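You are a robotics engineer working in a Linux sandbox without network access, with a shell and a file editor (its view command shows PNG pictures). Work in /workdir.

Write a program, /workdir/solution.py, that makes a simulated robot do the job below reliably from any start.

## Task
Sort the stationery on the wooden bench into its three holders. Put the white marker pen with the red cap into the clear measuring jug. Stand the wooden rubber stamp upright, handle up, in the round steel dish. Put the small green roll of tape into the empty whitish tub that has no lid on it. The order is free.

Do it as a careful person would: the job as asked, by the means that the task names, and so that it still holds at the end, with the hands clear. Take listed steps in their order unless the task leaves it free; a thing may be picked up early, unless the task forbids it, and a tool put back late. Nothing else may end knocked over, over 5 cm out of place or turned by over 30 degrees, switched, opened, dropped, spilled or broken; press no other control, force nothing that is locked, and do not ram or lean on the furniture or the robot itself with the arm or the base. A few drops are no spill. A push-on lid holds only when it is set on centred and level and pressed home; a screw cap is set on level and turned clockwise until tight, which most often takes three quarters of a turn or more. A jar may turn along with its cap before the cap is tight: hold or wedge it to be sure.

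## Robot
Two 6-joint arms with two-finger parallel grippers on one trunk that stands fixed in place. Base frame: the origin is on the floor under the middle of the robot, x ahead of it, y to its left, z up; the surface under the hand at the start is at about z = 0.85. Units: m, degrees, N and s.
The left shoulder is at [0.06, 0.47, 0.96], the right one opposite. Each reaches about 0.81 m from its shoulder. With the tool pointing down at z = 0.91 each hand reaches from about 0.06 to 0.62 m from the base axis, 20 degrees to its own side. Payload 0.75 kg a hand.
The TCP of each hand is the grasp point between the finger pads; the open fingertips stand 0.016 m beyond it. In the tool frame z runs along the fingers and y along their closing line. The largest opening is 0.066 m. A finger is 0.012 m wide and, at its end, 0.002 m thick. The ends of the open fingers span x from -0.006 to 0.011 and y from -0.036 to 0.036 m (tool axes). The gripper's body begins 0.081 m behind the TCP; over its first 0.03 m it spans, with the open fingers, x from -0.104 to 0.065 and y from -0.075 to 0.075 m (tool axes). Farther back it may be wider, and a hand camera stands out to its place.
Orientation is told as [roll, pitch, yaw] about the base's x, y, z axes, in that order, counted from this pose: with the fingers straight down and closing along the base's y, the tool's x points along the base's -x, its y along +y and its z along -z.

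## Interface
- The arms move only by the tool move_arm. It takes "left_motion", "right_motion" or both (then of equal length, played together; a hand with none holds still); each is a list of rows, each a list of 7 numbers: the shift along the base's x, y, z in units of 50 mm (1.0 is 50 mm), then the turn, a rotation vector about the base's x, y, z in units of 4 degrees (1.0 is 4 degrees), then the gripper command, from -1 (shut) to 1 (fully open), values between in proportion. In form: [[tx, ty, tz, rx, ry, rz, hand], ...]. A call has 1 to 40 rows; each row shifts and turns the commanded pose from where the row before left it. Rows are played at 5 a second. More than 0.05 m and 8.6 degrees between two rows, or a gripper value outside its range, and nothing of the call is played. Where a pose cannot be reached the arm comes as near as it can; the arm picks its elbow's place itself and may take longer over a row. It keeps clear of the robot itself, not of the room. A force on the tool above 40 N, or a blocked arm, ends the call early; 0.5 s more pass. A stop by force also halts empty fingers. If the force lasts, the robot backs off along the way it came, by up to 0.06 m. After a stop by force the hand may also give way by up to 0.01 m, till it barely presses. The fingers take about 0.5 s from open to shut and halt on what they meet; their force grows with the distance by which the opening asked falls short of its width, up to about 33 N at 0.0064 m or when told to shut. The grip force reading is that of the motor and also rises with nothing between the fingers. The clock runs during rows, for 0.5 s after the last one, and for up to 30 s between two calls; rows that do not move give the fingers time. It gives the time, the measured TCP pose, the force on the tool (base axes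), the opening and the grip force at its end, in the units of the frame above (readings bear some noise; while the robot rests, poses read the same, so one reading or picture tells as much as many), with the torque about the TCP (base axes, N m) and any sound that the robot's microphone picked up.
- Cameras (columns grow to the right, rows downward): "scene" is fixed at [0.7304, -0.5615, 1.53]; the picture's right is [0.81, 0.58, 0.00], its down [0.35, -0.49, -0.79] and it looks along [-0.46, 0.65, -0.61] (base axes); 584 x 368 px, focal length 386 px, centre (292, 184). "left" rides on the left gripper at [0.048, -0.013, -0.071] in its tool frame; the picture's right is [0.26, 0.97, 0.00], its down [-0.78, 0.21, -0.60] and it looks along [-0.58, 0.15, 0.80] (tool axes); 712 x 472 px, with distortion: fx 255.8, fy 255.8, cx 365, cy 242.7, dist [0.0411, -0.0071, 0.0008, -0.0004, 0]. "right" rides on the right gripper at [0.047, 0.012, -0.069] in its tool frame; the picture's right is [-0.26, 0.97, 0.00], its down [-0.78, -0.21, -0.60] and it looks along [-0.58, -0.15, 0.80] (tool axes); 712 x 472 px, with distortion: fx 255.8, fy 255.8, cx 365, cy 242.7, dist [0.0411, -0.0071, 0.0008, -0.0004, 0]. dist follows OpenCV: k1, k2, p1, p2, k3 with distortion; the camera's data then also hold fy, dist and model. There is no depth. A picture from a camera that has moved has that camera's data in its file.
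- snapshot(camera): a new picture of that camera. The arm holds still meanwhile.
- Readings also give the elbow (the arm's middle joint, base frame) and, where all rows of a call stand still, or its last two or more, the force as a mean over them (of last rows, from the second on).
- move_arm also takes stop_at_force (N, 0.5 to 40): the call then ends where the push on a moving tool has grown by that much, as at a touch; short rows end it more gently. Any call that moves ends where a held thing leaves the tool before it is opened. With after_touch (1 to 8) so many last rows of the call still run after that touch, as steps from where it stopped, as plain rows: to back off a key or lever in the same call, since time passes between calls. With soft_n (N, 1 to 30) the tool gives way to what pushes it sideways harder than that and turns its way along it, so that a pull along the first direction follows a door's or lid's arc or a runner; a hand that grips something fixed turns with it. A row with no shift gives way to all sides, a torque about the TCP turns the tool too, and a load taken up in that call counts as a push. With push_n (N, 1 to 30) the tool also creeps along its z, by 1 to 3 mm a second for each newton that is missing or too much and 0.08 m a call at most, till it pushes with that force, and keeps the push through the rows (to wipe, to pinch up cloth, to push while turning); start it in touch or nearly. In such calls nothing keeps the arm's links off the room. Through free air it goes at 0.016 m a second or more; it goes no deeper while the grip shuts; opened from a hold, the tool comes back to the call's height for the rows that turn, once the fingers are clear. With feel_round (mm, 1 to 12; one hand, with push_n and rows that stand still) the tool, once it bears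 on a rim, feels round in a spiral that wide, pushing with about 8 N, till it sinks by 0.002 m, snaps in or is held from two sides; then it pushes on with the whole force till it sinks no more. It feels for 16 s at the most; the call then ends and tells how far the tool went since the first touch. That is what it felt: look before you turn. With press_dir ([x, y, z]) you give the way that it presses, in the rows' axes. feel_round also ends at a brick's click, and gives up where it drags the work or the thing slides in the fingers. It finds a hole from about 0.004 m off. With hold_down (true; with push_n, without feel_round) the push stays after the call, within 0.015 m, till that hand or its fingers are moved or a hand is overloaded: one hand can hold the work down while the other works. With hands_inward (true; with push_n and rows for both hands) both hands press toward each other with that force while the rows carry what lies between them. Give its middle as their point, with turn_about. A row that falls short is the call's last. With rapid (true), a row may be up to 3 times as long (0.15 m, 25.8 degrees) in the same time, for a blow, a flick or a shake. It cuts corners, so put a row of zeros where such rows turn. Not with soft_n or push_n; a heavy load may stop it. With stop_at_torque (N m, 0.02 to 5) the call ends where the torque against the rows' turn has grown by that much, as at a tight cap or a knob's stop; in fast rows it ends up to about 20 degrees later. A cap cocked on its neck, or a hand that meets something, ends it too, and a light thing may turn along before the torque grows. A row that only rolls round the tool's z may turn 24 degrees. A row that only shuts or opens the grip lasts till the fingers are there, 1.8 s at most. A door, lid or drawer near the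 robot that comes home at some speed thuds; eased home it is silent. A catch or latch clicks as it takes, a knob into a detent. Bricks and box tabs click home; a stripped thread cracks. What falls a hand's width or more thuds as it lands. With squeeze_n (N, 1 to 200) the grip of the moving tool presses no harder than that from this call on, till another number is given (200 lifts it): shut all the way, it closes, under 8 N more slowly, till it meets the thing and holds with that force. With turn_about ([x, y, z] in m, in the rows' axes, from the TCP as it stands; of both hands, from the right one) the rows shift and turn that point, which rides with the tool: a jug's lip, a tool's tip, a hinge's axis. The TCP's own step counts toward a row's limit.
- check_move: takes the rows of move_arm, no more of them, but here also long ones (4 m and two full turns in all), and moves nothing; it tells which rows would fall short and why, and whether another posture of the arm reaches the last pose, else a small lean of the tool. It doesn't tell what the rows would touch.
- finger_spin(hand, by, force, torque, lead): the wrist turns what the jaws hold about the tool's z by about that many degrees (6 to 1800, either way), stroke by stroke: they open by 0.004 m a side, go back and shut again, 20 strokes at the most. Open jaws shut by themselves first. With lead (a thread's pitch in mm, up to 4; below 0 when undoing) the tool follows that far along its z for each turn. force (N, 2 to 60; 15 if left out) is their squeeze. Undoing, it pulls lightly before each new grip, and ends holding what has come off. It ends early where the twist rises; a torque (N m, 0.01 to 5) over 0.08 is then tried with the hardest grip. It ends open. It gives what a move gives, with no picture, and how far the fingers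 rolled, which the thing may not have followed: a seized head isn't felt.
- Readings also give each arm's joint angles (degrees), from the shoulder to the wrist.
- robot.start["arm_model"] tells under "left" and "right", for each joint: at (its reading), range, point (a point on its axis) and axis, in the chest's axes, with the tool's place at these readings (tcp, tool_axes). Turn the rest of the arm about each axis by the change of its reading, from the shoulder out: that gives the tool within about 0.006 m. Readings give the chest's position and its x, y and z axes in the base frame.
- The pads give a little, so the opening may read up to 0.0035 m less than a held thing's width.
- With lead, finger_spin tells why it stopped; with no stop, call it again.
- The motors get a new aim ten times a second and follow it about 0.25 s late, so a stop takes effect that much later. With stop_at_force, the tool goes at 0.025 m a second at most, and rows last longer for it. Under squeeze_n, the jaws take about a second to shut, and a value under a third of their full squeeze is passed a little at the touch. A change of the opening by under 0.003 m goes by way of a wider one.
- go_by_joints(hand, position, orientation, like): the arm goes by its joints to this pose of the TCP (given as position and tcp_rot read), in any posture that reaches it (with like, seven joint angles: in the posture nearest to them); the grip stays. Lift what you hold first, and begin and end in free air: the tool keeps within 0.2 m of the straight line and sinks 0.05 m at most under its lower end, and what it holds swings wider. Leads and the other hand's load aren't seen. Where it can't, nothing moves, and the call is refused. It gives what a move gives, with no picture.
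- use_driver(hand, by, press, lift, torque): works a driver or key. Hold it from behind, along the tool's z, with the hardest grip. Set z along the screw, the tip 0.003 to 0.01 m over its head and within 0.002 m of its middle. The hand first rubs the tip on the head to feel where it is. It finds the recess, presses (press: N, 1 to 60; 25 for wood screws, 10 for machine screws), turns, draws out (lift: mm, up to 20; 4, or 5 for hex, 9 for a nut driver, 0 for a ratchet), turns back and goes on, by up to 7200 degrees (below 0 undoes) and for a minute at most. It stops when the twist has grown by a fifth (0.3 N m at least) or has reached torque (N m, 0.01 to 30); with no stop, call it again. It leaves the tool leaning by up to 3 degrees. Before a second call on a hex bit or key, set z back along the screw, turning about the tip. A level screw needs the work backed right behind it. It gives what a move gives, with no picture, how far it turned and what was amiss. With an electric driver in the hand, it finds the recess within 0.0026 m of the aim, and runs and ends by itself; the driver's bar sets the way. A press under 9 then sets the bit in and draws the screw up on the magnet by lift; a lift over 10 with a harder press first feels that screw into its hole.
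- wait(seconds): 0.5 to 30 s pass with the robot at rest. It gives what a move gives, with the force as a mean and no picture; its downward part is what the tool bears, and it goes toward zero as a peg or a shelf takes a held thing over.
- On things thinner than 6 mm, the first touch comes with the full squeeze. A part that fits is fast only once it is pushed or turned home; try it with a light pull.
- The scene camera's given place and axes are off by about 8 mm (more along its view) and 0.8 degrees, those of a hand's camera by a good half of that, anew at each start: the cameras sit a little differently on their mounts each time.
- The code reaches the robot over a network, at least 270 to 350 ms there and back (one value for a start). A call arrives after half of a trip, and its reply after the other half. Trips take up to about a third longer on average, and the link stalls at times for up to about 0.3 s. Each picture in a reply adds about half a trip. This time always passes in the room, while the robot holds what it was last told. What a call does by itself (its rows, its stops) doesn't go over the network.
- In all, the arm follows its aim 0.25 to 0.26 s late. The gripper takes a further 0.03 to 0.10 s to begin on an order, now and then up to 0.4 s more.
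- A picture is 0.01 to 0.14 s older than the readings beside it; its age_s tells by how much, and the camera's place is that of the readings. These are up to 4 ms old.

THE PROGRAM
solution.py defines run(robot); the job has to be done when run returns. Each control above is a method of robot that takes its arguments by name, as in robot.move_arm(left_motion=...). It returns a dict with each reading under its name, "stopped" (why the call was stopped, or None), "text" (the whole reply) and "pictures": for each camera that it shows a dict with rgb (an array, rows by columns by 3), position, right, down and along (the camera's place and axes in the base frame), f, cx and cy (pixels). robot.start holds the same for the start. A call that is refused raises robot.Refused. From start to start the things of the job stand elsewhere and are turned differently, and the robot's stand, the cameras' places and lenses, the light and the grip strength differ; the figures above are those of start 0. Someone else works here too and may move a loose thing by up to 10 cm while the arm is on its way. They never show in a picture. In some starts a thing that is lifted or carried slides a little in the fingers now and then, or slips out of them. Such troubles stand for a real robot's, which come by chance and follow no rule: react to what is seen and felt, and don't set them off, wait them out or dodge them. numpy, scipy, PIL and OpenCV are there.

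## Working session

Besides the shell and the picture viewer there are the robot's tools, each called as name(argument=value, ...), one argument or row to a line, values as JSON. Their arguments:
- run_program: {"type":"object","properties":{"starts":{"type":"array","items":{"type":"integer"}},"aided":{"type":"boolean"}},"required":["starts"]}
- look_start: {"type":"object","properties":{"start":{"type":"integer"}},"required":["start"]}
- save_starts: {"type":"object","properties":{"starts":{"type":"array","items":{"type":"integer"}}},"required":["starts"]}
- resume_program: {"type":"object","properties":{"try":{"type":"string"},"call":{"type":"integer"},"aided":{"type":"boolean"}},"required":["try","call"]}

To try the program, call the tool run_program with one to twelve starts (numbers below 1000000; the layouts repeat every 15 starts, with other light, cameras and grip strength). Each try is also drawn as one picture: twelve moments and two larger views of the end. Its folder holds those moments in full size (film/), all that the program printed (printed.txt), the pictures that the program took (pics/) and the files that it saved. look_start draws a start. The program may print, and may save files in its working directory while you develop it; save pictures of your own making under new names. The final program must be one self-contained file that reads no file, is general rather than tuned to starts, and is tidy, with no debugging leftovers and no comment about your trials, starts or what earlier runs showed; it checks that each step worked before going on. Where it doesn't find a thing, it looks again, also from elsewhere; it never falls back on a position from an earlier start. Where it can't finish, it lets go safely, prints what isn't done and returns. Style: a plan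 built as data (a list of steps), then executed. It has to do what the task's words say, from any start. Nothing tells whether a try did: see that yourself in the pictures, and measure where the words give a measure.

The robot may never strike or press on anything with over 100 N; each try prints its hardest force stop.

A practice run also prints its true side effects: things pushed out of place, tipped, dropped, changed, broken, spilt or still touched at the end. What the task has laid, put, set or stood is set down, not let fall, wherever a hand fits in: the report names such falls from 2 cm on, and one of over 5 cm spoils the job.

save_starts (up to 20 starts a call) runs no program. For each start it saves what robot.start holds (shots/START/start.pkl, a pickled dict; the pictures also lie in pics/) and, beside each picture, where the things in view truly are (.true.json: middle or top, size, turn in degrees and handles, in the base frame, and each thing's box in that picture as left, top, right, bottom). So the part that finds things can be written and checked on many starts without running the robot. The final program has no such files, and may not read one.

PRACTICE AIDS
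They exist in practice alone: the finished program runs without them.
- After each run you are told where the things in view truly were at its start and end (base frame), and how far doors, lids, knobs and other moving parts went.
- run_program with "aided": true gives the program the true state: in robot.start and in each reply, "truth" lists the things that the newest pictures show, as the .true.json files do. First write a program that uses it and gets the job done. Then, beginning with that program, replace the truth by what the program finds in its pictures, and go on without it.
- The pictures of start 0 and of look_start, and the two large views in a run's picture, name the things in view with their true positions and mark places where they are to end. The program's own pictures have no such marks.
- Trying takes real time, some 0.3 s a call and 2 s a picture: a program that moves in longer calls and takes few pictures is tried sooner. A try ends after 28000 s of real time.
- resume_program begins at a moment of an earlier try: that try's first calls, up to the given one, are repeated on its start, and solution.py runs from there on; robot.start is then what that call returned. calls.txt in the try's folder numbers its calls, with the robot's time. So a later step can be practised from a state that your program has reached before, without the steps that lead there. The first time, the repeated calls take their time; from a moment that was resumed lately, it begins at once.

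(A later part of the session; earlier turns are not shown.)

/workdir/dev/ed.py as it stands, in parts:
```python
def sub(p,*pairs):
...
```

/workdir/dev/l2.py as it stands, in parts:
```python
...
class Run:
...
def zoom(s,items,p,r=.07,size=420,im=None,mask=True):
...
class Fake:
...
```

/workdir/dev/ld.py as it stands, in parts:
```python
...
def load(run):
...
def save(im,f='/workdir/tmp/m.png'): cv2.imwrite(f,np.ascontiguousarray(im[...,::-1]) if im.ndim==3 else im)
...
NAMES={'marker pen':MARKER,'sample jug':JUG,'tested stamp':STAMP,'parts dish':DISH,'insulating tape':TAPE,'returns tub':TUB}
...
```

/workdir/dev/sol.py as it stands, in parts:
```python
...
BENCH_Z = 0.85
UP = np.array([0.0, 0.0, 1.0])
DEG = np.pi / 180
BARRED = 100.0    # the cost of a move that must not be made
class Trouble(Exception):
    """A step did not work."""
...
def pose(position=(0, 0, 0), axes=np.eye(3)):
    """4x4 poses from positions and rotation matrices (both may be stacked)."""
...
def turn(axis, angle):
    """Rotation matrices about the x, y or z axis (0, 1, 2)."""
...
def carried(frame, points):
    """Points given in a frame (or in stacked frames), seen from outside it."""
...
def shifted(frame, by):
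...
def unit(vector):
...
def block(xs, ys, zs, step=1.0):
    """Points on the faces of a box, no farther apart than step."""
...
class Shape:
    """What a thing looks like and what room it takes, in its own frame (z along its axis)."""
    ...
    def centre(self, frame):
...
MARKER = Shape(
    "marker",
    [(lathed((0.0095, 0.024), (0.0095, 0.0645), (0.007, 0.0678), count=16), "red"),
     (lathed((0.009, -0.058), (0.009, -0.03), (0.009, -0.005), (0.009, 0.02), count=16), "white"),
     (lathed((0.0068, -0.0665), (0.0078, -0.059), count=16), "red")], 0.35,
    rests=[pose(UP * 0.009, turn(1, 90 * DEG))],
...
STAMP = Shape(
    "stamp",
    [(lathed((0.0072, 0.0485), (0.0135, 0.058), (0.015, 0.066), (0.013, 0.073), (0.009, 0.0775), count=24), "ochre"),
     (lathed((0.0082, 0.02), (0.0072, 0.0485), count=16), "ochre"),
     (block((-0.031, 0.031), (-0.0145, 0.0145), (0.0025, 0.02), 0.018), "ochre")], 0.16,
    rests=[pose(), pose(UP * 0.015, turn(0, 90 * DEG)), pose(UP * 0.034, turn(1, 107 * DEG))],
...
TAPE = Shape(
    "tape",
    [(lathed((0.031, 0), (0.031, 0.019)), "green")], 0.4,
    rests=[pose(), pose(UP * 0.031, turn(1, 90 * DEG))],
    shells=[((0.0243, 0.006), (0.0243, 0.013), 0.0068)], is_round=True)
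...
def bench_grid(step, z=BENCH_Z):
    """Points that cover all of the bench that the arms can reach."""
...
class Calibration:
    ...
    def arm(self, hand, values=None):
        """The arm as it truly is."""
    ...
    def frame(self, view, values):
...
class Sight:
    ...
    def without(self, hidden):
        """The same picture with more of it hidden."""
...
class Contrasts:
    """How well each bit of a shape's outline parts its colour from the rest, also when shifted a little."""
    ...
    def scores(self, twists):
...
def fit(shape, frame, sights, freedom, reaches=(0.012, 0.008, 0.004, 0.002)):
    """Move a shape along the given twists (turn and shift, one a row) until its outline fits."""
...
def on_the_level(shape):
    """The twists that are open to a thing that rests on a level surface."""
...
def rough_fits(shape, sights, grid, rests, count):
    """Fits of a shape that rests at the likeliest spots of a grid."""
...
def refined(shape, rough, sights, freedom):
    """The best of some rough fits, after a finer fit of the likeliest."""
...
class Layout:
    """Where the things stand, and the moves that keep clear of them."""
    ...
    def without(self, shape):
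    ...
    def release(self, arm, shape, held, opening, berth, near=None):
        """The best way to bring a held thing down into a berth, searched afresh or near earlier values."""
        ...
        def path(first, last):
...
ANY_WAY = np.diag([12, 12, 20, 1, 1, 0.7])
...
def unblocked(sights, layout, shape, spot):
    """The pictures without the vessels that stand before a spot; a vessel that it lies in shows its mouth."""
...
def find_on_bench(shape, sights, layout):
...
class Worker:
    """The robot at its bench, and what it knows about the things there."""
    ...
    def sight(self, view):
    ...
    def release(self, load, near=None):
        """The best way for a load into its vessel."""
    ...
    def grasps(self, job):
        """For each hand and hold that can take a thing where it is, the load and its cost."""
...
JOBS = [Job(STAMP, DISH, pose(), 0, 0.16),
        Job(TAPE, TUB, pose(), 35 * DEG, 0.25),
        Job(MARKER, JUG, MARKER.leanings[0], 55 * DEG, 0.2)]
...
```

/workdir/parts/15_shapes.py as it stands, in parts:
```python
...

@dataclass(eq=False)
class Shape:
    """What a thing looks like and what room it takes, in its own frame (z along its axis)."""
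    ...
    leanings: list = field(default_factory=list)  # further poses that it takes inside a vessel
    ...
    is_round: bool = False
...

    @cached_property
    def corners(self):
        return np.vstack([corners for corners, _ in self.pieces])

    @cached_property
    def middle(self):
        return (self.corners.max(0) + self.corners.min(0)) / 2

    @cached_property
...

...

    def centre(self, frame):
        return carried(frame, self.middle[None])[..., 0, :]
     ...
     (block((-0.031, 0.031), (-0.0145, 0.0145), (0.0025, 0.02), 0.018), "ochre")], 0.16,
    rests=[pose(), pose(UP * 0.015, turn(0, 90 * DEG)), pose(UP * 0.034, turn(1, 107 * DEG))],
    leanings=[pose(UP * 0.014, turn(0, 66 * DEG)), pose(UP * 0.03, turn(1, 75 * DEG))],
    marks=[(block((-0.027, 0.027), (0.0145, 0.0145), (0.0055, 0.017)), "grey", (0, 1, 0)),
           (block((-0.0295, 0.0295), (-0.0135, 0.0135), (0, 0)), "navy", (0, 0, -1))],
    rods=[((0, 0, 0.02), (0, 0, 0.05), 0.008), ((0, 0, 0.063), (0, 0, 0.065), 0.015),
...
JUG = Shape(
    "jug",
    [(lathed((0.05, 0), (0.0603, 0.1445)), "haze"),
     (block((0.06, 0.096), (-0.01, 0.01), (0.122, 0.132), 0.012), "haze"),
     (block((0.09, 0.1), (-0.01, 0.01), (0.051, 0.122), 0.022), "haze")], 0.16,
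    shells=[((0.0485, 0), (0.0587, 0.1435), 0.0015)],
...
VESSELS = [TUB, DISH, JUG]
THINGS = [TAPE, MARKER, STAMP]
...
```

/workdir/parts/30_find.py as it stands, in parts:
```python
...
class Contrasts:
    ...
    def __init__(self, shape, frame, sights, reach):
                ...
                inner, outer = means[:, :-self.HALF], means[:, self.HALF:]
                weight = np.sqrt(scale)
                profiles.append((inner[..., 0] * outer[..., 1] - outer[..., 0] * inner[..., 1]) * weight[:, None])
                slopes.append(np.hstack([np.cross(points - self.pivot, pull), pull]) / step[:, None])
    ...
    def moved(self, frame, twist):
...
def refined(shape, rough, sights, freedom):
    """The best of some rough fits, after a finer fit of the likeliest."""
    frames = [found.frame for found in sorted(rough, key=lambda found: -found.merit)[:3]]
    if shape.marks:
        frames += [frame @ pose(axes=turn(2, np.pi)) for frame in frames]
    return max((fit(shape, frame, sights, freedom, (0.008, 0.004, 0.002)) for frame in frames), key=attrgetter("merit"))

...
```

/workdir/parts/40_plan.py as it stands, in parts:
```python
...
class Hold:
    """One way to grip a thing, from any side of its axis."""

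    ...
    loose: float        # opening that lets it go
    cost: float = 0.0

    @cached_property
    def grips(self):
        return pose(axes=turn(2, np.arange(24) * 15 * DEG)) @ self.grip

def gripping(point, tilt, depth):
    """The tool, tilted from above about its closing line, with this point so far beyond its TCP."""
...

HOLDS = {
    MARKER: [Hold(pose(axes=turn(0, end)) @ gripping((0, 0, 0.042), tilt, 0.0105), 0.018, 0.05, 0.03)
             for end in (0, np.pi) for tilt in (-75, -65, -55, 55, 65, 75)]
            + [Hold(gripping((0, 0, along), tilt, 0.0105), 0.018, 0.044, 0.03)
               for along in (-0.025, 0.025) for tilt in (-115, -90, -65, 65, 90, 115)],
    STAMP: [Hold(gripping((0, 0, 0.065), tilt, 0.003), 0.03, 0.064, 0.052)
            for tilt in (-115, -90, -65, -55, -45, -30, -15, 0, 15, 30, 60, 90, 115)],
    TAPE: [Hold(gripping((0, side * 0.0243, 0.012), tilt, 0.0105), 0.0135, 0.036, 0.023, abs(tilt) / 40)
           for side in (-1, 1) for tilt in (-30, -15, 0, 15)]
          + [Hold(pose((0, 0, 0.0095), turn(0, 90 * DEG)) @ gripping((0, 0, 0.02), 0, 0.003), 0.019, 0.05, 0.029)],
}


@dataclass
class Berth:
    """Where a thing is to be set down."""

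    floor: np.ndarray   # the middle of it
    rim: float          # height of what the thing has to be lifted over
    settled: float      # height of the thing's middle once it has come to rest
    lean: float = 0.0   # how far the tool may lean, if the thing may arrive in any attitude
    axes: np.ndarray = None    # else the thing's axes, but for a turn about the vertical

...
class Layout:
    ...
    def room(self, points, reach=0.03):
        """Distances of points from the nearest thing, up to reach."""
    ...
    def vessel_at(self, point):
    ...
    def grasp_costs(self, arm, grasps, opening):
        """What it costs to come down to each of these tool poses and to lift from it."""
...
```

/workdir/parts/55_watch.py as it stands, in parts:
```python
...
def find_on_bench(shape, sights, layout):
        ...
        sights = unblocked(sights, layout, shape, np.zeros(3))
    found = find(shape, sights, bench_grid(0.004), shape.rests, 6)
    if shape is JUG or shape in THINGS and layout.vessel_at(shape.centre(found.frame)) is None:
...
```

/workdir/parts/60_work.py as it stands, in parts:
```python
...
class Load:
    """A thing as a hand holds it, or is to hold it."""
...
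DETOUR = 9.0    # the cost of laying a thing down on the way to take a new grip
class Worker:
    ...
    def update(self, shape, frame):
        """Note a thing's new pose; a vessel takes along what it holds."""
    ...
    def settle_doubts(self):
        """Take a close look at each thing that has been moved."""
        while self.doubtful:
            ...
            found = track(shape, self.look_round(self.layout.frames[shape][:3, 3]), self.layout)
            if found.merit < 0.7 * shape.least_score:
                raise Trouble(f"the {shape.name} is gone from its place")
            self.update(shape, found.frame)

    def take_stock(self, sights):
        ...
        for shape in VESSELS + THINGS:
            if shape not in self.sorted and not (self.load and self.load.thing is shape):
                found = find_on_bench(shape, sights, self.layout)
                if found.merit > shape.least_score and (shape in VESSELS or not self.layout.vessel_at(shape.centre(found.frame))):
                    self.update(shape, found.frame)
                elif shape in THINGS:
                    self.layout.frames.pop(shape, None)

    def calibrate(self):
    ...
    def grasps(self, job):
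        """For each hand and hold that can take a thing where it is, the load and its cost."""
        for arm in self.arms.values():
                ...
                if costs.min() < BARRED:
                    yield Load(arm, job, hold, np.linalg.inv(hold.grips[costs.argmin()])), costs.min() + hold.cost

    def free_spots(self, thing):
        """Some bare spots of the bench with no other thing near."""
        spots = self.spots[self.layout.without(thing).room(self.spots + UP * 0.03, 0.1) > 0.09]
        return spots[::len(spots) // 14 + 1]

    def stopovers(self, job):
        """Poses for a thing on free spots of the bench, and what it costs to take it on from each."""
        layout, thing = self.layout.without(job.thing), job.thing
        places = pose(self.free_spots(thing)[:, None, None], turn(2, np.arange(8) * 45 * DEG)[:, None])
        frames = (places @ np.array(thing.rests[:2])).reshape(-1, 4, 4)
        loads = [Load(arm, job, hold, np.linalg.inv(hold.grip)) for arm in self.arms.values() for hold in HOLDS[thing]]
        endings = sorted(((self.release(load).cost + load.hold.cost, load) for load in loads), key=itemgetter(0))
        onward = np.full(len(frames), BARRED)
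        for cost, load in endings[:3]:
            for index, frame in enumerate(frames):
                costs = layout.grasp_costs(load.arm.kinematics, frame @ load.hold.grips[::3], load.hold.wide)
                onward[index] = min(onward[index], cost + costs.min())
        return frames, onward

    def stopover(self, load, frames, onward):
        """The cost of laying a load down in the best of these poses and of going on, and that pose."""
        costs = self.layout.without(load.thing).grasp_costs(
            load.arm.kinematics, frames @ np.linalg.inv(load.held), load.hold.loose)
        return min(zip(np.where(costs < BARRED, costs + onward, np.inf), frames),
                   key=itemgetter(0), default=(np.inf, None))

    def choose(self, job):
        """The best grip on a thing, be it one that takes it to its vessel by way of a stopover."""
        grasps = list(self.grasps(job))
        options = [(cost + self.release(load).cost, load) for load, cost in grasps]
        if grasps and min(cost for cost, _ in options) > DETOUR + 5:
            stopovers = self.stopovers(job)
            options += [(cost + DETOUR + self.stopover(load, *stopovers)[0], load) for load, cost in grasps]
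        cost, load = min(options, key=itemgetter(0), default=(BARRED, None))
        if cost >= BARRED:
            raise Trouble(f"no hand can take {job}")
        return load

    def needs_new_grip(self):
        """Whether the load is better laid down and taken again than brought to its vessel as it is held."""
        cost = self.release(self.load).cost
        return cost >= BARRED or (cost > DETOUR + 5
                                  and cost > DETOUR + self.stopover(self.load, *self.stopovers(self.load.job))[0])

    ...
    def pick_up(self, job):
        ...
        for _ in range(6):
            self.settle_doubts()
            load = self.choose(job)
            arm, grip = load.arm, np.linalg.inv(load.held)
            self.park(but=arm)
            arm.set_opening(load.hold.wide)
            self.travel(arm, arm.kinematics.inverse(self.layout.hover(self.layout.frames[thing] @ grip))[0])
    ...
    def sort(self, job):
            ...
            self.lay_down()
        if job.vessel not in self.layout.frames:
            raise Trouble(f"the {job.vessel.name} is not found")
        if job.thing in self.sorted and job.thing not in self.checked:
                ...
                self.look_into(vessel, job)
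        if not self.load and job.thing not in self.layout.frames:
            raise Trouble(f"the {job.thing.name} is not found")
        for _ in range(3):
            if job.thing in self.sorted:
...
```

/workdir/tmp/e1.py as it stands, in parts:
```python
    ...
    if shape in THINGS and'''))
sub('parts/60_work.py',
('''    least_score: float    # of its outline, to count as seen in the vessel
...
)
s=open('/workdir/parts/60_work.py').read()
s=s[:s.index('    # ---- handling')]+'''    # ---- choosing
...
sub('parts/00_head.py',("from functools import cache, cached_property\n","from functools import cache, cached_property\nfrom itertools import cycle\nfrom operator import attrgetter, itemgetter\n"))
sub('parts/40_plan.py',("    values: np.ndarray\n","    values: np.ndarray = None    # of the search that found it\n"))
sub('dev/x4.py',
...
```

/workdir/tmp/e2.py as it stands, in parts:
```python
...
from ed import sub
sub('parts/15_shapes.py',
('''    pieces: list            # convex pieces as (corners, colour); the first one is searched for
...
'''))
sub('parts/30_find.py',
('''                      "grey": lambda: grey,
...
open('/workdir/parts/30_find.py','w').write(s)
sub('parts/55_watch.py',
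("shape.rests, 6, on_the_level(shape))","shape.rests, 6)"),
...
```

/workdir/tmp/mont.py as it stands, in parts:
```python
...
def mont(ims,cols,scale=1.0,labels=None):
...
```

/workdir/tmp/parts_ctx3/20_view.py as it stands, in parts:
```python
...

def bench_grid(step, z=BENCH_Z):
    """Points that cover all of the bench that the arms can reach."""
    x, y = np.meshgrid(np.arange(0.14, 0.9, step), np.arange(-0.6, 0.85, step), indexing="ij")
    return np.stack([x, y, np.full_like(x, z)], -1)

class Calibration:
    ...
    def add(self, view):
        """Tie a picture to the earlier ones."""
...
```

View /workdir/tmp/m.png

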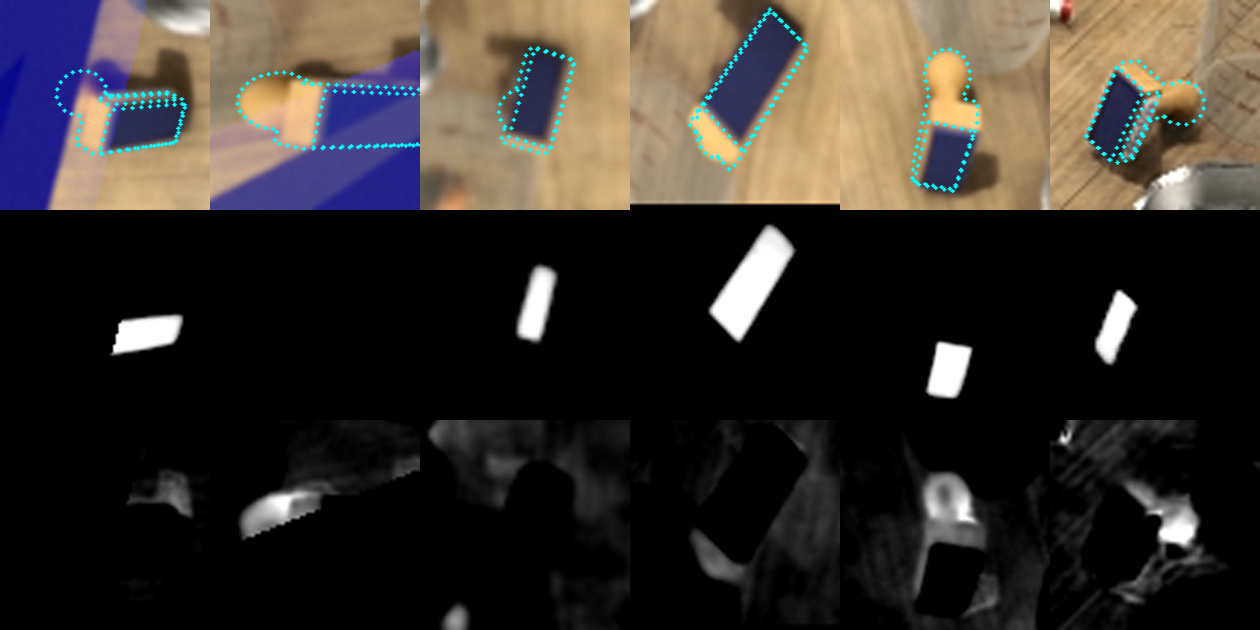

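```bash
cd /workdir && export OMP_NUM_THREADS=1 OPENBLAS_NUM_THREADS=1 && cat > tmp/b8.py <<'E'
import sys,time;sys.path.insert(0,'/workdir/dev')
from l2 import *
import sol
R=Run('011_start2');K=sorted(R.V)
L=[Layout({BY[k]:f for k,f in n[2].items()}) for n in R.NOTES if n[0]=='round' and n[1]==326][0]
S=[R.sight(i) for i in K if 104<i<=134]
f=find_on_bench(STAMP,S,L.without(MARKER).without(TAPE))
A=[R.sight(i) for i in K if 49<i<=189];A=unblocked(A,L,STAMP,f.frame[:3,3])
C=[R.sight(i) for i in (79,81,83,85,89,91,93,97,99,101)]
for name,SS in(('all',A),('close',C)):
  for a,b,z in[(.0295,.0135,0),(.029,.013,0),(.028,.012,0),(.027,.011,0),(.028,.012,.001),(.028,.012,-.001)]:
    sh=Shape('f',[],0,marks=[(block((-a,a),(-b,b),(z,z)),'navy',(0,0,-1))]);sh.corners=STAMP.corners
    T=[s for s in SS if unit(s.view.eye-f.frame[:3,3])@f.frame[:3,2]<-.35]
    g=fit(sh,f.frame,T,ANY_WAY,(.004,.002));print(name,a,b,z,round(g.score,2),round(float(g.seen),1),STAMP.centre(g.frame),np.degrees(np.arccos(g.frame[2,2])).round())
for s in C:
    c=Contrasts(STAMP,f.frame,[s],.004);print(s.view.camera,round(float(c.seen),2),c.scores(np.zeros((1,6))))
E
python3 tmp/b8.py
```

```text
all 0.0295 0.0135 0 0.49 25.2 [0.455 0.113 0.872] 102.0
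all 0.029 0.013 0 0.54 25.3 [0.455 0.112 0.873] 102.0
all 0.028 0.012 0 0.61 25.4 [0.453 0.111 0.874] 104.0
all 0.027 0.011 0 0.61 25.4 [0.453 0.11  0.874] 105.0
all 0.028 0.012 0.001 0.61 25.4 [0.452 0.111 0.874] 103.0
all 0.028 0.012 -0.001 0.61 25.4 [0.453 0.112 0.874] 103.0
close 0.0295 0.0135 0 0.69 3.2 [0.455 0.113 0.873] 102.0
close 0.029 0.013 0 0.75 3.2 [0.455 0.112 0.874] 103.0
close 0.028 0.012 0 0.76 3.2 [0.452 0.113 0.872] 106.0
close 0.027 0.011 0 0.67 3.2 [0.449 0.112 0.87 ] 110.0
close 0.028 0.012 0.001 0.76 3.2 [0.451 0.111 0.872] 106.0
close 0.028 0.012 -0.001 0.76 3.2 [0.451 0.113 0.871] 106.0
scene 1.0 [0.17]
left 0.0 [0.]
left 0.32 [0.336]
left 0.0 [0.]
right 1.0 [0.229]
right 0.0 [0.]
right 0.92 [0.186]
left 1.0 [0.22]
left 0.14 [0.286]
left 1.0 [0.]
```

```bash
cd /workdir && export OMP_NUM_THREADS=1 OPENBLAS_NUM_THREADS=1 && sed -n 30,45p dev/ld.py && cat > tmp/e3.py <<'E'
import sys;sys.path.insert(0,'/workdir/dev')
from ed import sub
sub('parts/15_shapes.py',("block((-0.0295, 0.0295), (-0.0135, 0.0135), (0, 0))","block((-0.028, 0.028), (-0.012, 0.012), (0, 0))"),
("pose(UP * 0.034, turn(1, 107 * DEG))","pose(UP * 0.0355, turn(1, 106 * DEG))"))
sub('parts/30_find.py',("weight = np.sqrt(scale)\n","weight = np.sqrt(scale) * (2.5 if colour == \"navy\" else 1)\n"))
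sub('parts/40_plan.py',
('''    """One way to grip a thing, from any side of its axis."""''','''    """One way to grip a thing, from several sides of its axis."""'''),
('''    cost: float = 0.0

''','''    cost: float = 0.0
    sides: int = 24

'''),
("turn(2, np.arange(24) * 15 * DEG)) @ self.grip","turn(2, np.arange(self.sides) * 2 * np.pi / self.sides)) @ self.grip"))
E
python3 tmp/e3.py; python3 dev/build.py; cat > dev/lay.py <<'E'
from l2 import *
import json,glob
def layout(s):
    t=json.load(open(glob.glob(f'/workdir/shots/{s}/pics/*scene*.true.json')[0]));t=t if isinstance(t,list) else t['things'];L=Layout()
    for x in t:
        sh=NAMES.get(x['name'])
        if sh is None: continue
        c=np.array(x.get('centre',x.get('top')));c[2]=BENCH_Z;Rz=turn(2,x['yaw']*DEG)
        L.frames[sh]=pose(c-(Rz[:,0]*.02 if sh is JUG else 0),Rz)@sh.rests[0]
    return L
def fake(s):
    w=Worker(Fake(pickle.load(open(f'/workdir/shots/{s}/start.pkl','rb'))));w.layout=layout(s)
    g=bench_grid(.04).reshape(-1,3);ys=[f[1,3] for f in w.layout.frames.values()]
    w.spots=g[(abs(g[:,0]-.4)<.11)&(g[:,1]>min(ys))&(g[:,1]<max(ys))];return w
JOB={j.thing:j for j in JOBS}
def fallen(w,sh,rest,rng):
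    """a random resting pose near the way from the thing to its vessel"""
    L=w.layout.without(sh);a,b=w.layout.frames[sh][:3,3],L.frames[JOB[sh].vessel][:3,3]
    while 1:
        p=a+rng.uniform()*(b-a)+rng.normal(size=3)*.045;p[2]=BENCH_Z
        T=pose(p,turn(2,rng.uniform(0,7)))@shifted(rest,-sh.centre(rest)*[1,1,0])
        if p[0]>.23 and not L.vessel_at(p) and L.room(carried(T,sh.corners)).min()>0: return T
E
cat > tmp/b9.py <<'E'
import sys,time;sys.path.insert(0,'/workdir/dev')
from lay import *
rng=np.random.default_rng(0)
BY_=[Hold(gripping((s*.016,0,.011),s*t,.003),.03,.056,.044,sides=2) for s in(-1,1) for t in(75,106,135)]
BZ=[Hold(pose((x,0,.01),turn(0,e*DEG))@gripping((0,0,.002),t,.003),.02,.042,.032,sides=2) for x in(-.021,.021) for e in(-90,90) for t in(-35,0,35)]
NECK=[Hold(gripping((0,0,.035),t,.0105),.015,.04,.03) for t in(-90,-62,62,90)]
KN=[Hold(gripping((0,0,.065),t,.003),.03,.046,.042) for t in(-140,-115,-90,-55,55,90,115,140)]
sets={STAMP:dict(old=HOLDS[STAMP],by=BY_,bz=BZ,neck=NECK,narrow=KN),MARKER:dict(old=HOLDS[MARKER],narrow=[Hold(gripping((0,0,a),t,.0105),.018,.032,.028) for a in(-.05,0,.05) for t in(-130,-90,-50,50,90,130)]),TAPE:dict(old=HOLDS[TAPE],more=[Hold(gripping((0,s*.0243,.012),t,.0105),.0135,.03,.023) for s in(-1,1) for t in(-50,30,50)])}
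W=[fake(s) for s in range(15)]
for sh in THINGS:
  for ri,rest in enumerate(sh.rests):
    res=[]
    for w in W:
        for k in range(8):
            T=fallen(w,sh,rest,rng);L=Layout({**w.layout.frames,sh:T})
            res.append([min(L.grasp_costs(a.kinematics,T@h.grips,h.wide).min() for a in w.arms.values() for h in H) for H in sets[sh].values()])
    res=np.array(res);print(sh.name,ri,{k:(round((res[:,i]<BARRED).mean(),2),round((res[:,[0,i]].min(1)<BARRED).mean(),2)) for i,k in enumerate(sets[sh])},'all',(res.min(1)<BARRED).mean().round(2),flush=True)
E
timeout 550 python3 tmp/b9.py | sed 's/np.float64//g'
```

```text
        if sh is None: continue
        c=np.array(t.get('centre',t.get('top')));yaw=t['yaw']*DEG;c[2]=BENCH_Z
        T=pose(c,turn(2,yaw))
        if sh is JUG: T=T@pose([-.016,0,0])
        out[sh]=T@sh.rests[0]
    return out
def sights(cal,V,allV=None,extra=[]):
    allV=allV or V
    W={c:wood_tint([v for v in allV if v.camera==c and v.tag in('scene','survey')]) for c in cal.PART}
    return [Sight(v,W[v.camera],extra+[p for h,(q,o) in v.arms.items() for p in robot_parts(cal.arm(h),q,o,h==v.camera)]) for v in V]
def overlay(s,items,mask=True):
    im=s.view.rgb.copy()
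    if mask: im[...,2]=np.where(s.free>0,im[...,2],140)
    for sh,T in items:
        for c,p,n in outlines(sh,T,s.view):
            for u in s.view.project(p): cv2.circle(im,tuple(np.round(u*8).astype(int)),6,(0,255,255),-1,cv2.LINE_AA,3)
tape 0 {'old': ((1.0), (1.0)), 'more': ((0.0), (1.0))} all 1.0
tape 1 {'old': ((0.88), (0.88)), 'more': ((0.0), (0.88))} all 0.88
marker 0 {'old': ((0.86), (0.86)), 'narrow': ((0.92), (0.92))} all 0.92
stamp 0 {'old': ((0.99), (0.99)), 'by': ((0.0), (0.99)), 'bz': ((0.0), (0.99)), 'neck': ((0.0), (0.99)), 'narrow': ((0.99), (0.99))} all 0.99
stamp 1 {'old': ((0.69), (0.69)), 'by': ((0.0), (0.69)), 'bz': ((0.68), (0.83)), 'neck': ((0.9), (0.91)), 'narrow': ((0.73), (0.74))} all 0.92
stamp 2 {'old': ((0.68), (0.68)), 'by': ((0.8), (0.84)), 'bz': ((0.0), (0.68)), 'neck': ((0.81), (0.82)), 'narrow': ((0.73), (0.74))} all 0.9
```

```bash
cd /workdir && export OMP_NUM_THREADS=1 OPENBLAS_NUM_THREADS=1 && cat > tmp/b10.py <<'E'
import sys,time;sys.path.insert(0,'/workdir/dev')
from lay import *
for s in map(int,sys.argv[1:]):
    w=fake(s);o=[(c+w.release(l).cost,c,HOLDS[MARKER].index(l.hold),l.arm.hand[0]) for l,c in w.grasps(JOB[MARKER])]
    print(s,w.layout.frames[MARKER][:2,3],[min([(round(float(a),1),round(float(b),1),i,h) for a,b,i,h in o if lo<=i<hi],default=None) for lo,hi in((0,6),(6,12),(12,24))],flush=True)
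E
(python3 tmp/b10.py 0 1 2 3 4 5 6 7 > tmp/o1 & python3 tmp/b10.py 8 9 10 11 12 13 14 > tmp/o2; wait); cat tmp/o1 tmp/o2
```

```text
0 [0.318 0.266] [(0.9, 0.5, 3, 'l'), (3.1, 0.3, 11, 'l'), (3.8, 0.6, 12, 'l')]
1 [0.396 0.193] [(6.4, 0.2, 5, 'l'), (7.3, 0.4, 9, 'l'), (11.6, 0.1, 17, 'l')]
2 [0.285 0.151] [(1.0, 0.4, 3, 'l'), None, (4.6, 0.1, 20, 'l')]
3 [0.282 0.278] [(2.9, 0.0, 4, 'l'), None, (6.8, 0.0, 21, 'l')]
4 [0.308 0.144] [(0.9, 0.4, 3, 'l'), (3.8, 0.2, 10, 'l'), (5.7, 0.2, 12, 'l')]
5 [0.242 0.043] [(8.6, 3.9, 5, 'l'), (0.9, 0.4, 9, 'l'), (3.5, 0.1, 12, 'l')]
6 [0.32  0.581] [(1.0, 0.5, 3, 'l'), (0.9, 0.4, 9, 'l'), (4.4, 0.1, 17, 'l')]
7 [0.271 0.205] [(4.5, 0.1, 5, 'l'), (4.8, 2.3, 11, 'l'), (5.7, 0.9, 21, 'l')]
8 [0.258 0.092] [(5.3, 0.2, 5, 'l'), None, (4.4, 0.2, 21, 'l')]
9 [0.267 0.221] [(1.0, 0.4, 3, 'l'), (2.5, 1.6, 10, 'l'), (3.7, 0.0, 17, 'l')]
10 [0.398 0.214] [(1.0, 0.4, 3, 'l'), None, (7.6, 0.1, 21, 'l')]
11 [0.348 0.095] [(8.1, 0.5, 5, 'l'), (5.0, 0.1, 7, 'l'), (8.4, 0.1, 12, 'l')]
12 [0.369 0.322] [None, (1.1, 0.0, 10, 'l'), (1.9, 0.0, 12, 'l')]
13 [0.39  0.211] [(0.9, 0.4, 3, 'l'), None, (6.2, 0.2, 20, 'l')]
14 [0.275 0.107] [(1.0, 0.4, 3, 'l'), (0.9, 0.4, 9, 'l'), (3.3, 0.2, 12, 'l')]
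```

```bash
cd /workdir && export OMP_NUM_THREADS=1 OPENBLAS_NUM_THREADS=1 && cat > tmp/e4.py <<'E'
import sys;sys.path.insert(0,'/workdir/dev')
from ed import sub
sub('parts/15_shapes.py',
('''    def centre(self, frame):''','''    @cached_property
    def twins(self):
        """Turns about its axis that change nothing but where its marks are."""
        return pose(axes=turn(2, [0, np.pi] if self.marks else [0]))

    def centre(self, frame):'''))
sub('parts/20_view.py',
('''def bench_grid(step, z=BENCH_Z):
    """Points that cover all of the bench that the arms can reach."""
    x, y = np.meshgrid(np.arange(0.14, 0.9, step), np.arange(-0.6, 0.85, step), indexing="ij")
    return np.stack([x, y, np.full_like(x, z)], -1)''','''def bench_grid(step, depth=0.9):
    """Points that cover all of the bench that the arms can reach."""
    x, y = np.meshgrid(np.arange(0.14, depth, step), np.arange(-0.6, 0.85, step), indexing="ij")
    return np.stack([x, y, np.full_like(x, BENCH_Z)], -1)'''))
sub('parts/30_find.py',
('''    frames = [found.frame for found in sorted(rough, key=lambda found: -found.merit)[:3]]
    if shape.marks:
        frames += [frame @ pose(axes=turn(2, np.pi)) for frame in frames]
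''','''    frames = [found.frame @ twin for found in sorted(rough, key=attrgetter("merit"))[-3:] for twin in shape.twins]
'''))
sub('parts/55_watch.py',("bench_grid(0.004), shape.rests, 6)","bench_grid(0.004, 0.9 if shape in VESSELS else 0.8), shape.rests, 6)"))
s=open('/workdir/parts/40_plan.py').read()
a,b=s.index('HOLDS = {'),s.index('@dataclass\nclass Berth')
s=s[:a]+'''HOLDS = {
    # By the cap or the tail; by the barrel; with barely opened fingers where there is little room.
    MARKER: [Hold(pose(axes=turn(0, end)) @ gripping((0, 0, 0.042), tilt, 0.0105), 0.018, 0.05, 0.03, cost)
             for end, cost in ((0, 0), (np.pi, 0.7)) for tilt in (-75, -65, -55, 55, 65, 75)]
            + [Hold(gripping((0, 0, along), tilt, 0.0105), 0.018, 0.044, 0.03)
               for along in (-0.025, 0.025) for tilt in (-115, -90, -65, 65, 90, 115)]
            + [Hold(gripping((0, 0, along), tilt, 0.0105), 0.018, 0.032, 0.028, SPARE)
               for along in (-0.05, 0, 0.05) for tilt in (-130, -90, -50, 50, 90, 130)],
    # By the knob; by the neck; by an end of the block.
    STAMP: [Hold(gripping((0, 0, 0.065), tilt, 0.003), 0.03, 0.064, 0.052)
            for tilt in (-115, -90, -65, -55, -45, -30, -15, 0, 15, 30, 60, 90, 115)]
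           + [Hold(gripping((0, 0, 0.035), tilt, 0.0105), 0.015, 0.04, 0.036, SPARE) for tilt in (-90, -62, 62, 90)]
           + [Hold(gripping((end * 0.016, 0, 0.011), end * tilt, 0.003), 0.03, 0.056, 0.044, SPARE, sides=2)
              for end in (-1, 1) for tilt in (75, 106, 135)],
    # By the ring's wall; across its faces when it stands on edge.
    TAPE: [Hold(gripping((0, side * 0.0243, 0.012), tilt, 0.0105), 0.0135, 0.036, 0.023, abs(tilt) / 40)
           for side in (-1, 1) for tilt in (-30, -15, 0, 15)]
          + [Hold(pose((0, 0, 0.0095), turn(0, 90 * DEG)) @ gripping((0, 0, 0.02), 0, 0.003), 0.019, 0.05, 0.029)],
}


'''+s[b:]
s=s.replace("HOLDS = {\n","SPARE = 4.0    # the cost of a hold that is meant for tight places\nHOLDS = {\n")
open('/workdir/parts/40_plan.py','w').write(s)
s=open('/workdir/parts/60_work.py').read()
a,b=s.index('    def stopovers(self, job):'),s.index('    def needs_new_grip')
s=s[:a]+'''    def stopovers(self, job):
        """Poses for a thing on free spots of the bench, and what it costs to take it on from each."""
        layout, thing = self.layout.without(job.thing), job.thing
        places = pose(self.free_spots(thing)[:, None, None], turn(2, np.arange(8) * 45 * DEG)[:, None])
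        frames = (places @ np.array(thing.rests)).reshape(-1, 4, 4)
        loads = [Load(arm, job, hold, np.linalg.inv(hold.grip))
                 for arm in self.arms.values() for hold in HOLDS[thing] if hold.cost < SPARE]
        endings = sorted(((self.release(load).cost + load.hold.cost, load) for load in loads), key=itemgetter(0))
        onward = np.full(len(frames), BARRED)
        for cost, load in endings[:3]:
            for grip in load.hold.grips[::3]:
                onward = np.minimum(onward, cost + layout.grasp_costs(load.arm.kinematics, frames @ grip, load.hold.wide))
        onward += 5 * np.linalg.norm(frames[:, :2, 3] - self.whereabouts(thing)[:2], axis=1)
        return (frames[:, None] @ thing.twins).reshape(-1, 4, 4), onward.repeat(len(thing.twins))

    def stopover(self, load, frames, onward):
        """The cost of laying a load down in the best of these poses and of going on, and that pose."""
        costs = self.layout.without(load.thing).grasp_costs(
            load.arm.kinematics, frames @ np.linalg.inv(load.held), load.hold.loose)
        return min(zip(np.where(costs < BARRED, costs + onward, np.inf), frames),
                   key=itemgetter(0), default=(np.inf, None))

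    def choose(self, job):
        """The best grip on a thing, be it one that takes it to its vessel by way of a stopover."""
        grasps, least, best = sorted(self.grasps(job), key=itemgetter(0)), BARRED, None
        for cost, load in grasps:
            if cost < least and (total := cost + self.release(load).cost) < least:
                least, best = total, load
        if grasps and least > grasps[0][0] + DETOUR + 5:
            stopovers = self.stopovers(job)
            for cost, load in grasps:
                if cost + DETOUR < least and (total := cost + DETOUR + self.stopover(load, *stopovers)[0]) < least:
                    least, best = total, load
        if not best:
            raise Trouble(f"no hand can take {job}")
        return best

'''+s[b:]
open('/workdir/parts/60_work.py','w').write(s)
sub('parts/60_work.py',
('''the load and its cost."""''','''the cost and the load."""'''),
("yield Load(arm, job, hold, np.linalg.inv(hold.grips[costs.argmin()])), costs.min() + hold.cost","yield costs.min() + hold.cost, Load(arm, job, hold, np.linalg.inv(hold.grips[costs.argmin()]))"),
('''    def free_spots(self, thing):
        """Some bare spots of the bench with no other thing near."""
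        spots = self.spots[self.layout.without(thing).room(self.spots + UP * 0.03, 0.1) > 0.09]
        return spots[::len(spots) // 14 + 1]
''','''    def whereabouts(self, thing):
        return (self.load.arm.tool if self.load else self.layout.frames[thing])[:3, 3]

    def free_spots(self, thing):
        """Some bare spots of the bench with no other thing near, the nearest first."""
        spots = self.spots[self.layout.without(thing).room(self.spots + UP * 0.03, 0.1) > 0.09]
        spots = spots[::len(spots) // 14 + 1]
        return spots[np.argsort(np.linalg.norm(spots - self.whereabouts(thing), axis=1))]
'''),
('''        """Take a close look at each thing that has been moved."""''','''        """Take a close look at each thing that has been moved, or was seen but faintly."""'''),
('''            if found.merit < 0.7 * shape.least_score:
                raise Trouble(f"the {shape.name} is gone from its place")
            self.update(shape, found.frame)
''','''            if found.merit > shape.least_score * (0.7 if shape in VESSELS else 1):
                self.update(shape, found.frame)
            elif shape in THINGS:
                del self.layout.frames[shape]
            else:
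                raise Trouble(f"the {shape.name} is gone from its place")
'''),
('''            if shape not in self.sorted and not (self.load and self.load.thing is shape):
                found = find_on_bench(shape, sights, self.layout)
                if found.merit > shape.least_score and (shape in VESSELS or not self.layout.vessel_at(shape.centre(found.frame))):
                    self.update(shape, found.frame)
                elif shape in THINGS:
                    self.layout.frames.pop(shape, None)
''','''            if shape in self.sorted or self.load and self.load.thing is shape:
                continue
            found = find_on_bench(shape, sights, self.layout)
            in_vessel = shape in THINGS and self.layout.vessel_at(shape.centre(found.frame))
            if found.merit > 0.7 * shape.least_score and not in_vessel:
                self.update(shape, found.frame)
                if found.merit < shape.least_score * (1.4 if shape in THINGS else 1):
                    self.doubtful.add(shape)
            elif shape in THINGS:
                self.layout.frames.pop(shape, None)
'''),
('''            self.settle_doubts()
            load = self.choose(job)
''','''            self.settle_doubts()
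            if thing not in self.layout.frames:
                raise Trouble(f"the {thing.name} is not found")
            load = self.choose(job)
'''),
('''        if job.vessel not in self.layout.frames:
''','''        self.settle_doubts()
        if job.vessel not in self.layout.frames:
'''),
('''        if not self.load and job.thing not in self.layout.frames:
            raise Trouble(f"the {job.thing.name} is not found")
''',''),
)
E
python3 tmp/e4.py && python3 dev/build.py && python3 tmp/b7.py | cut -c1-330 | sed 's/np.float64//g'; grep -h -A1 look_round runs/0*/trace.txt | grep -E "track (stamp|marker|tape)" | cut -c1-40
```

```text
0.3582949781232786 4.0 [0.496 0.187 0.909] 0.9037175178527832
0.3582949781232786 4.0 [0.496 0.187 0.909] 1.592111349105835
13 0.2277148890490912 8.362088 [0.449 0.109 0.874] [ 0.269  0.923 -0.276] 3.652878999710083
[((0.22), [0.45, 0.11, 0.87]), ((0.22), [0.45, 0.11, 0.87]), ((0.17), [0.65, -0.49, 0.86]), ((0.11), [0.95, 0.02, 0.87]), ((0.11), [0.95, 0.0, 0.87]), ((0.11), [0.91, 0.24, 0.89]), ((0.1), [0.91, 0.26, 0.89])]
13 0.25185637323339527 6.4750204 [0.448 0.111 0.874] [ 0.289  0.917 -0.276] 3.8068244457244873
[((0.25), [0.45, 0.11, 0.87]), ((0.25), [0.45, 0.11, 0.87]), ((0.12), [0.85, -0.28, 0.86]), ((0.12), [0.55, -0.49, 0.86]), ((0.11), [0.85, -0.24, 0.86]), ((0.1), [0.95, 0.02, 0.87]), ((0.1), [0.95, -0.0, 0.86])]
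13 0.24873153558058328 7.445124 [0.449 0.111 0.874] [ 0.289  0.917 -0.276] 4.0151050090789795
[((0.24), [0.45, 0.11, 0.87]), ((0.16), [0.95, 0.49, 0.86]), ((0.13), [0.6, -0.49, 0.86]), ((0.11), [0.9, 0.2, 0.89]), ((0.09), [0.95, 0.02, 0.86]), ((0.09), [0.94, 0.03, 0.87]), ((0.08), [0.91, 0.26, 0.89])]
  track tape 0.72 seen 4.0 shift 1.2 err
  track marker 0.70 seen 4.0 shift 0.6 e
  track marker 0.63 seen 4.0 shift 2.5 e
  track tape 0.70 seen 3.2 shift 0.6 err
  track stamp 0.37 seen 4.0 shift 6.7 er
  track tape 0.74 seen 4.0 shift 1.2 err
  track tape 0.73 seen 4.0 shift 0.4 err
  track tape 0.74 seen 4.0 shift 1.9 err
  track marker 0.64 seen 3.8 shift 0.6 e
```

```bash
cd /workdir && export OMP_NUM_THREADS=1 OPENBLAS_NUM_THREADS=1 && cat > tmp/b11.py <<'E'
import sys,time;sys.path.insert(0,'/workdir/dev')
from l2 import *
# survey: best true and best false candidate per thing
for run in sys.argv[1:]:
    R=Run(run);S=[R.sight(i) for i in sorted(R.V)[:13]];L=R.states[min(R.states)][0];out=[]
    for sh in(STAMP,TAPE,MARKER):
        f=find_on_bench(sh,S,L);c=sh.centre(L.frames[sh])
        rough=[r for r in rough_fits(sh,S,bench_grid(.004,.8),sh.rests,6) if np.linalg.norm((sh.centre(r.frame)-c)[:2])>.09]
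        g=refined(sh,rough,S,on_the_level(sh))
        out.append(f"{sh.name} {f.merit:.2f} d{1000*np.linalg.norm(sh.centre(f.frame)-c):.0f} / {g.merit:.2f} {sh.centre(g.frame)[:2].round(2)} {g.frame[2,2]:.1f}")
    print(run,' | '.join(out),flush=True)
E
(python3 tmp/b11.py 009_start{5,6,7,8,9,10} 011_start2 > tmp/o1 & python3 tmp/b11.py 009_start{11,12,13,14} 008_start{1,3,4} > tmp/o2; wait); cat tmp/o1 tmp/o2
```

```text
009_start5 stamp 0.27 d0 / 0.13 [ 0.74 -0.49] 0.0 | tape 0.62 d0 / 0.12 [ 0.85 -0.1 ] 1.0 | marker 0.54 d0 / 0.09 [0.18 0.32] 0.0
009_start6 stamp 0.40 d0 / 0.11 [ 0.68 -0.6 ] 0.0 | tape 0.61 d0 / 0.03 [ 0.59 -0.16] 0.0 | marker 0.47 d0 / 0.05 [0.51 0.08] 0.0
009_start7 stamp 0.29 d0 / 0.12 [ 0.54 -0.65] -0.3 | tape 0.62 d0 / 0.13 [ 0.85 -0.  ] 1.0 | marker 0.64 d0 / 0.05 [0.69 0.16] 0.0
009_start8 stamp 0.38 d0 / 0.19 [ 0.54 -0.53] 0.0 | tape 0.75 d0 / 0.12 [ 0.84 -0.14] 0.0 | marker 0.57 d0 / 0.06 [0.74 0.09] 0.0
009_start9 stamp 0.36 d0 / 0.19 [ 0.55 -0.54] 0.0 | tape 0.68 d0 / 0.11 [ 0.81 -0.16] 0.0 | marker 0.61 d0 / 0.06 [0.74 0.06] 0.0
009_start10 stamp 0.26 d0 / 0.17 [ 0.57 -0.49] 0.0 | tape 0.70 d0 / 0.11 [ 0.83 -0.1 ] 1.0 | marker 0.60 d0 / 0.04 [ 0.46 -0.27] 0.0
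011_start2 stamp 0.28 d0 / 0.16 [ 0.54 -0.49] 0.0 | tape 0.59 d0 / 0.12 [ 0.83 -0.1 ] 1.0 | marker 0.66 d0 / 0.06 [ 0.48 -0.13] 0.0
009_start11 stamp 0.32 d0 / 0.18 [ 0.65 -0.54] 0.0 | tape 0.65 d0 / 0.10 [ 0.83 -0.16] 0.0 | marker 0.57 d0 / 0.07 [0.74 0.07] 0.0
009_start12 stamp 0.35 d0 / 0.09 [0.63 0.53] 0.0 | tape 0.63 d0 / 0.02 [ 0.53 -0.32] 1.0 | marker 0.61 d0 / 0.16 [0.74 0.56] 0.0
009_start13 stamp 0.29 d0 / 0.20 [ 0.77 -0.53] 0.0 | tape 0.55 d0 / 0.05 [ 0.59 -0.52] 0.0 | marker 0.57 d0 / 0.10 [0.25 0.39] 0.0
009_start14 stamp 0.32 d0 / 0.20 [ 0.54 -0.49] 0.0 | tape 0.58 d0 / 0.12 [ 0.85 -0.11] 1.0 | marker 0.57 d0 / 0.08 [0.18 0.31] 0.0
008_start1 stamp 0.32 d0 / 0.08 [ 0.57 -0.44] -0.3 | tape 0.58 d0 / 0.04 [ 0.6  -0.45] 1.0 | marker 0.59 d0 / 0.04 [ 0.48 -0.25] 0.0
008_start3 stamp 0.36 d0 / 0.15 [ 0.52 -0.49] 0.0 | tape 0.72 d0 / 0.14 [ 0.84 -0.09] 1.0 | marker 0.71 d0 / 0.08 [0.17 0.3 ] 0.0
008_start4 stamp 0.34 d2 / 0.13 [ 0.69 -0.44] 0.0 | tape 0.62 d0 / 0.11 [ 0.85 -0.06] 1.0 | marker 0.56 d0 / 0.06 [ 0.38 -0.23] 0.0
```

```bash
cd /workdir && export OMP_NUM_THREADS=1 OPENBLAS_NUM_THREADS=1 && cat > tmp/b12.py <<'E'
import sys,time;sys.path.insert(0,'/workdir/dev')
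from l2 import *
ims=[]
for run in sys.argv[1:]:
    R=Run(run);S=[R.sight(i) for i in sorted(R.V)[:13]];L=R.states[min(R.states)][0];sh=STAMP;c=sh.centre(L.frames[sh])
    rough=[r for r in rough_fits(sh,S,bench_grid(.004,.8),sh.rests,6) if np.linalg.norm((sh.centre(r.frame)-c)[:2])>.09]
    g=refined(sh,rough,S,on_the_level(sh));cs=[Contrasts(sh,g.frame,[s],.004) for s in S]
    o=np.argsort([-k.weight for k in cs])[:5];print(run,g.score,g.seen,[(round(float(cs[i].seen),1),round(float(cs[i].scores(np.zeros((1,6)))[0]),2)) for i in o])
    ims+=[zoom(S[i],[(sh,g.frame)],sh.centre(g.frame),.12,size=250) for i in o]
save(mont(ims,5))
E
python3 tmp/b12.py 009_start8 009_start13 009_start14
```

```text
009_start8 0.19375588774992158 3.8317037 [(0.6, 0.22), (0.9, 0.2), (1.0, 0.1), (1.0, 0.18), (0.3, 0.31)]
009_start13 0.19891270148000562 4.126494 [(1.0, 0.15), (0.9, 0.12), (1.0, 0.16), (0.2, 0.48), (1.0, 0.12)]
009_start14 0.20356902594746834 4.925709 [(1.0, 0.11), (1.0, 0.13), (1.0, 0.22), (0.7, 0.19), (0.3, 0.51)]
```

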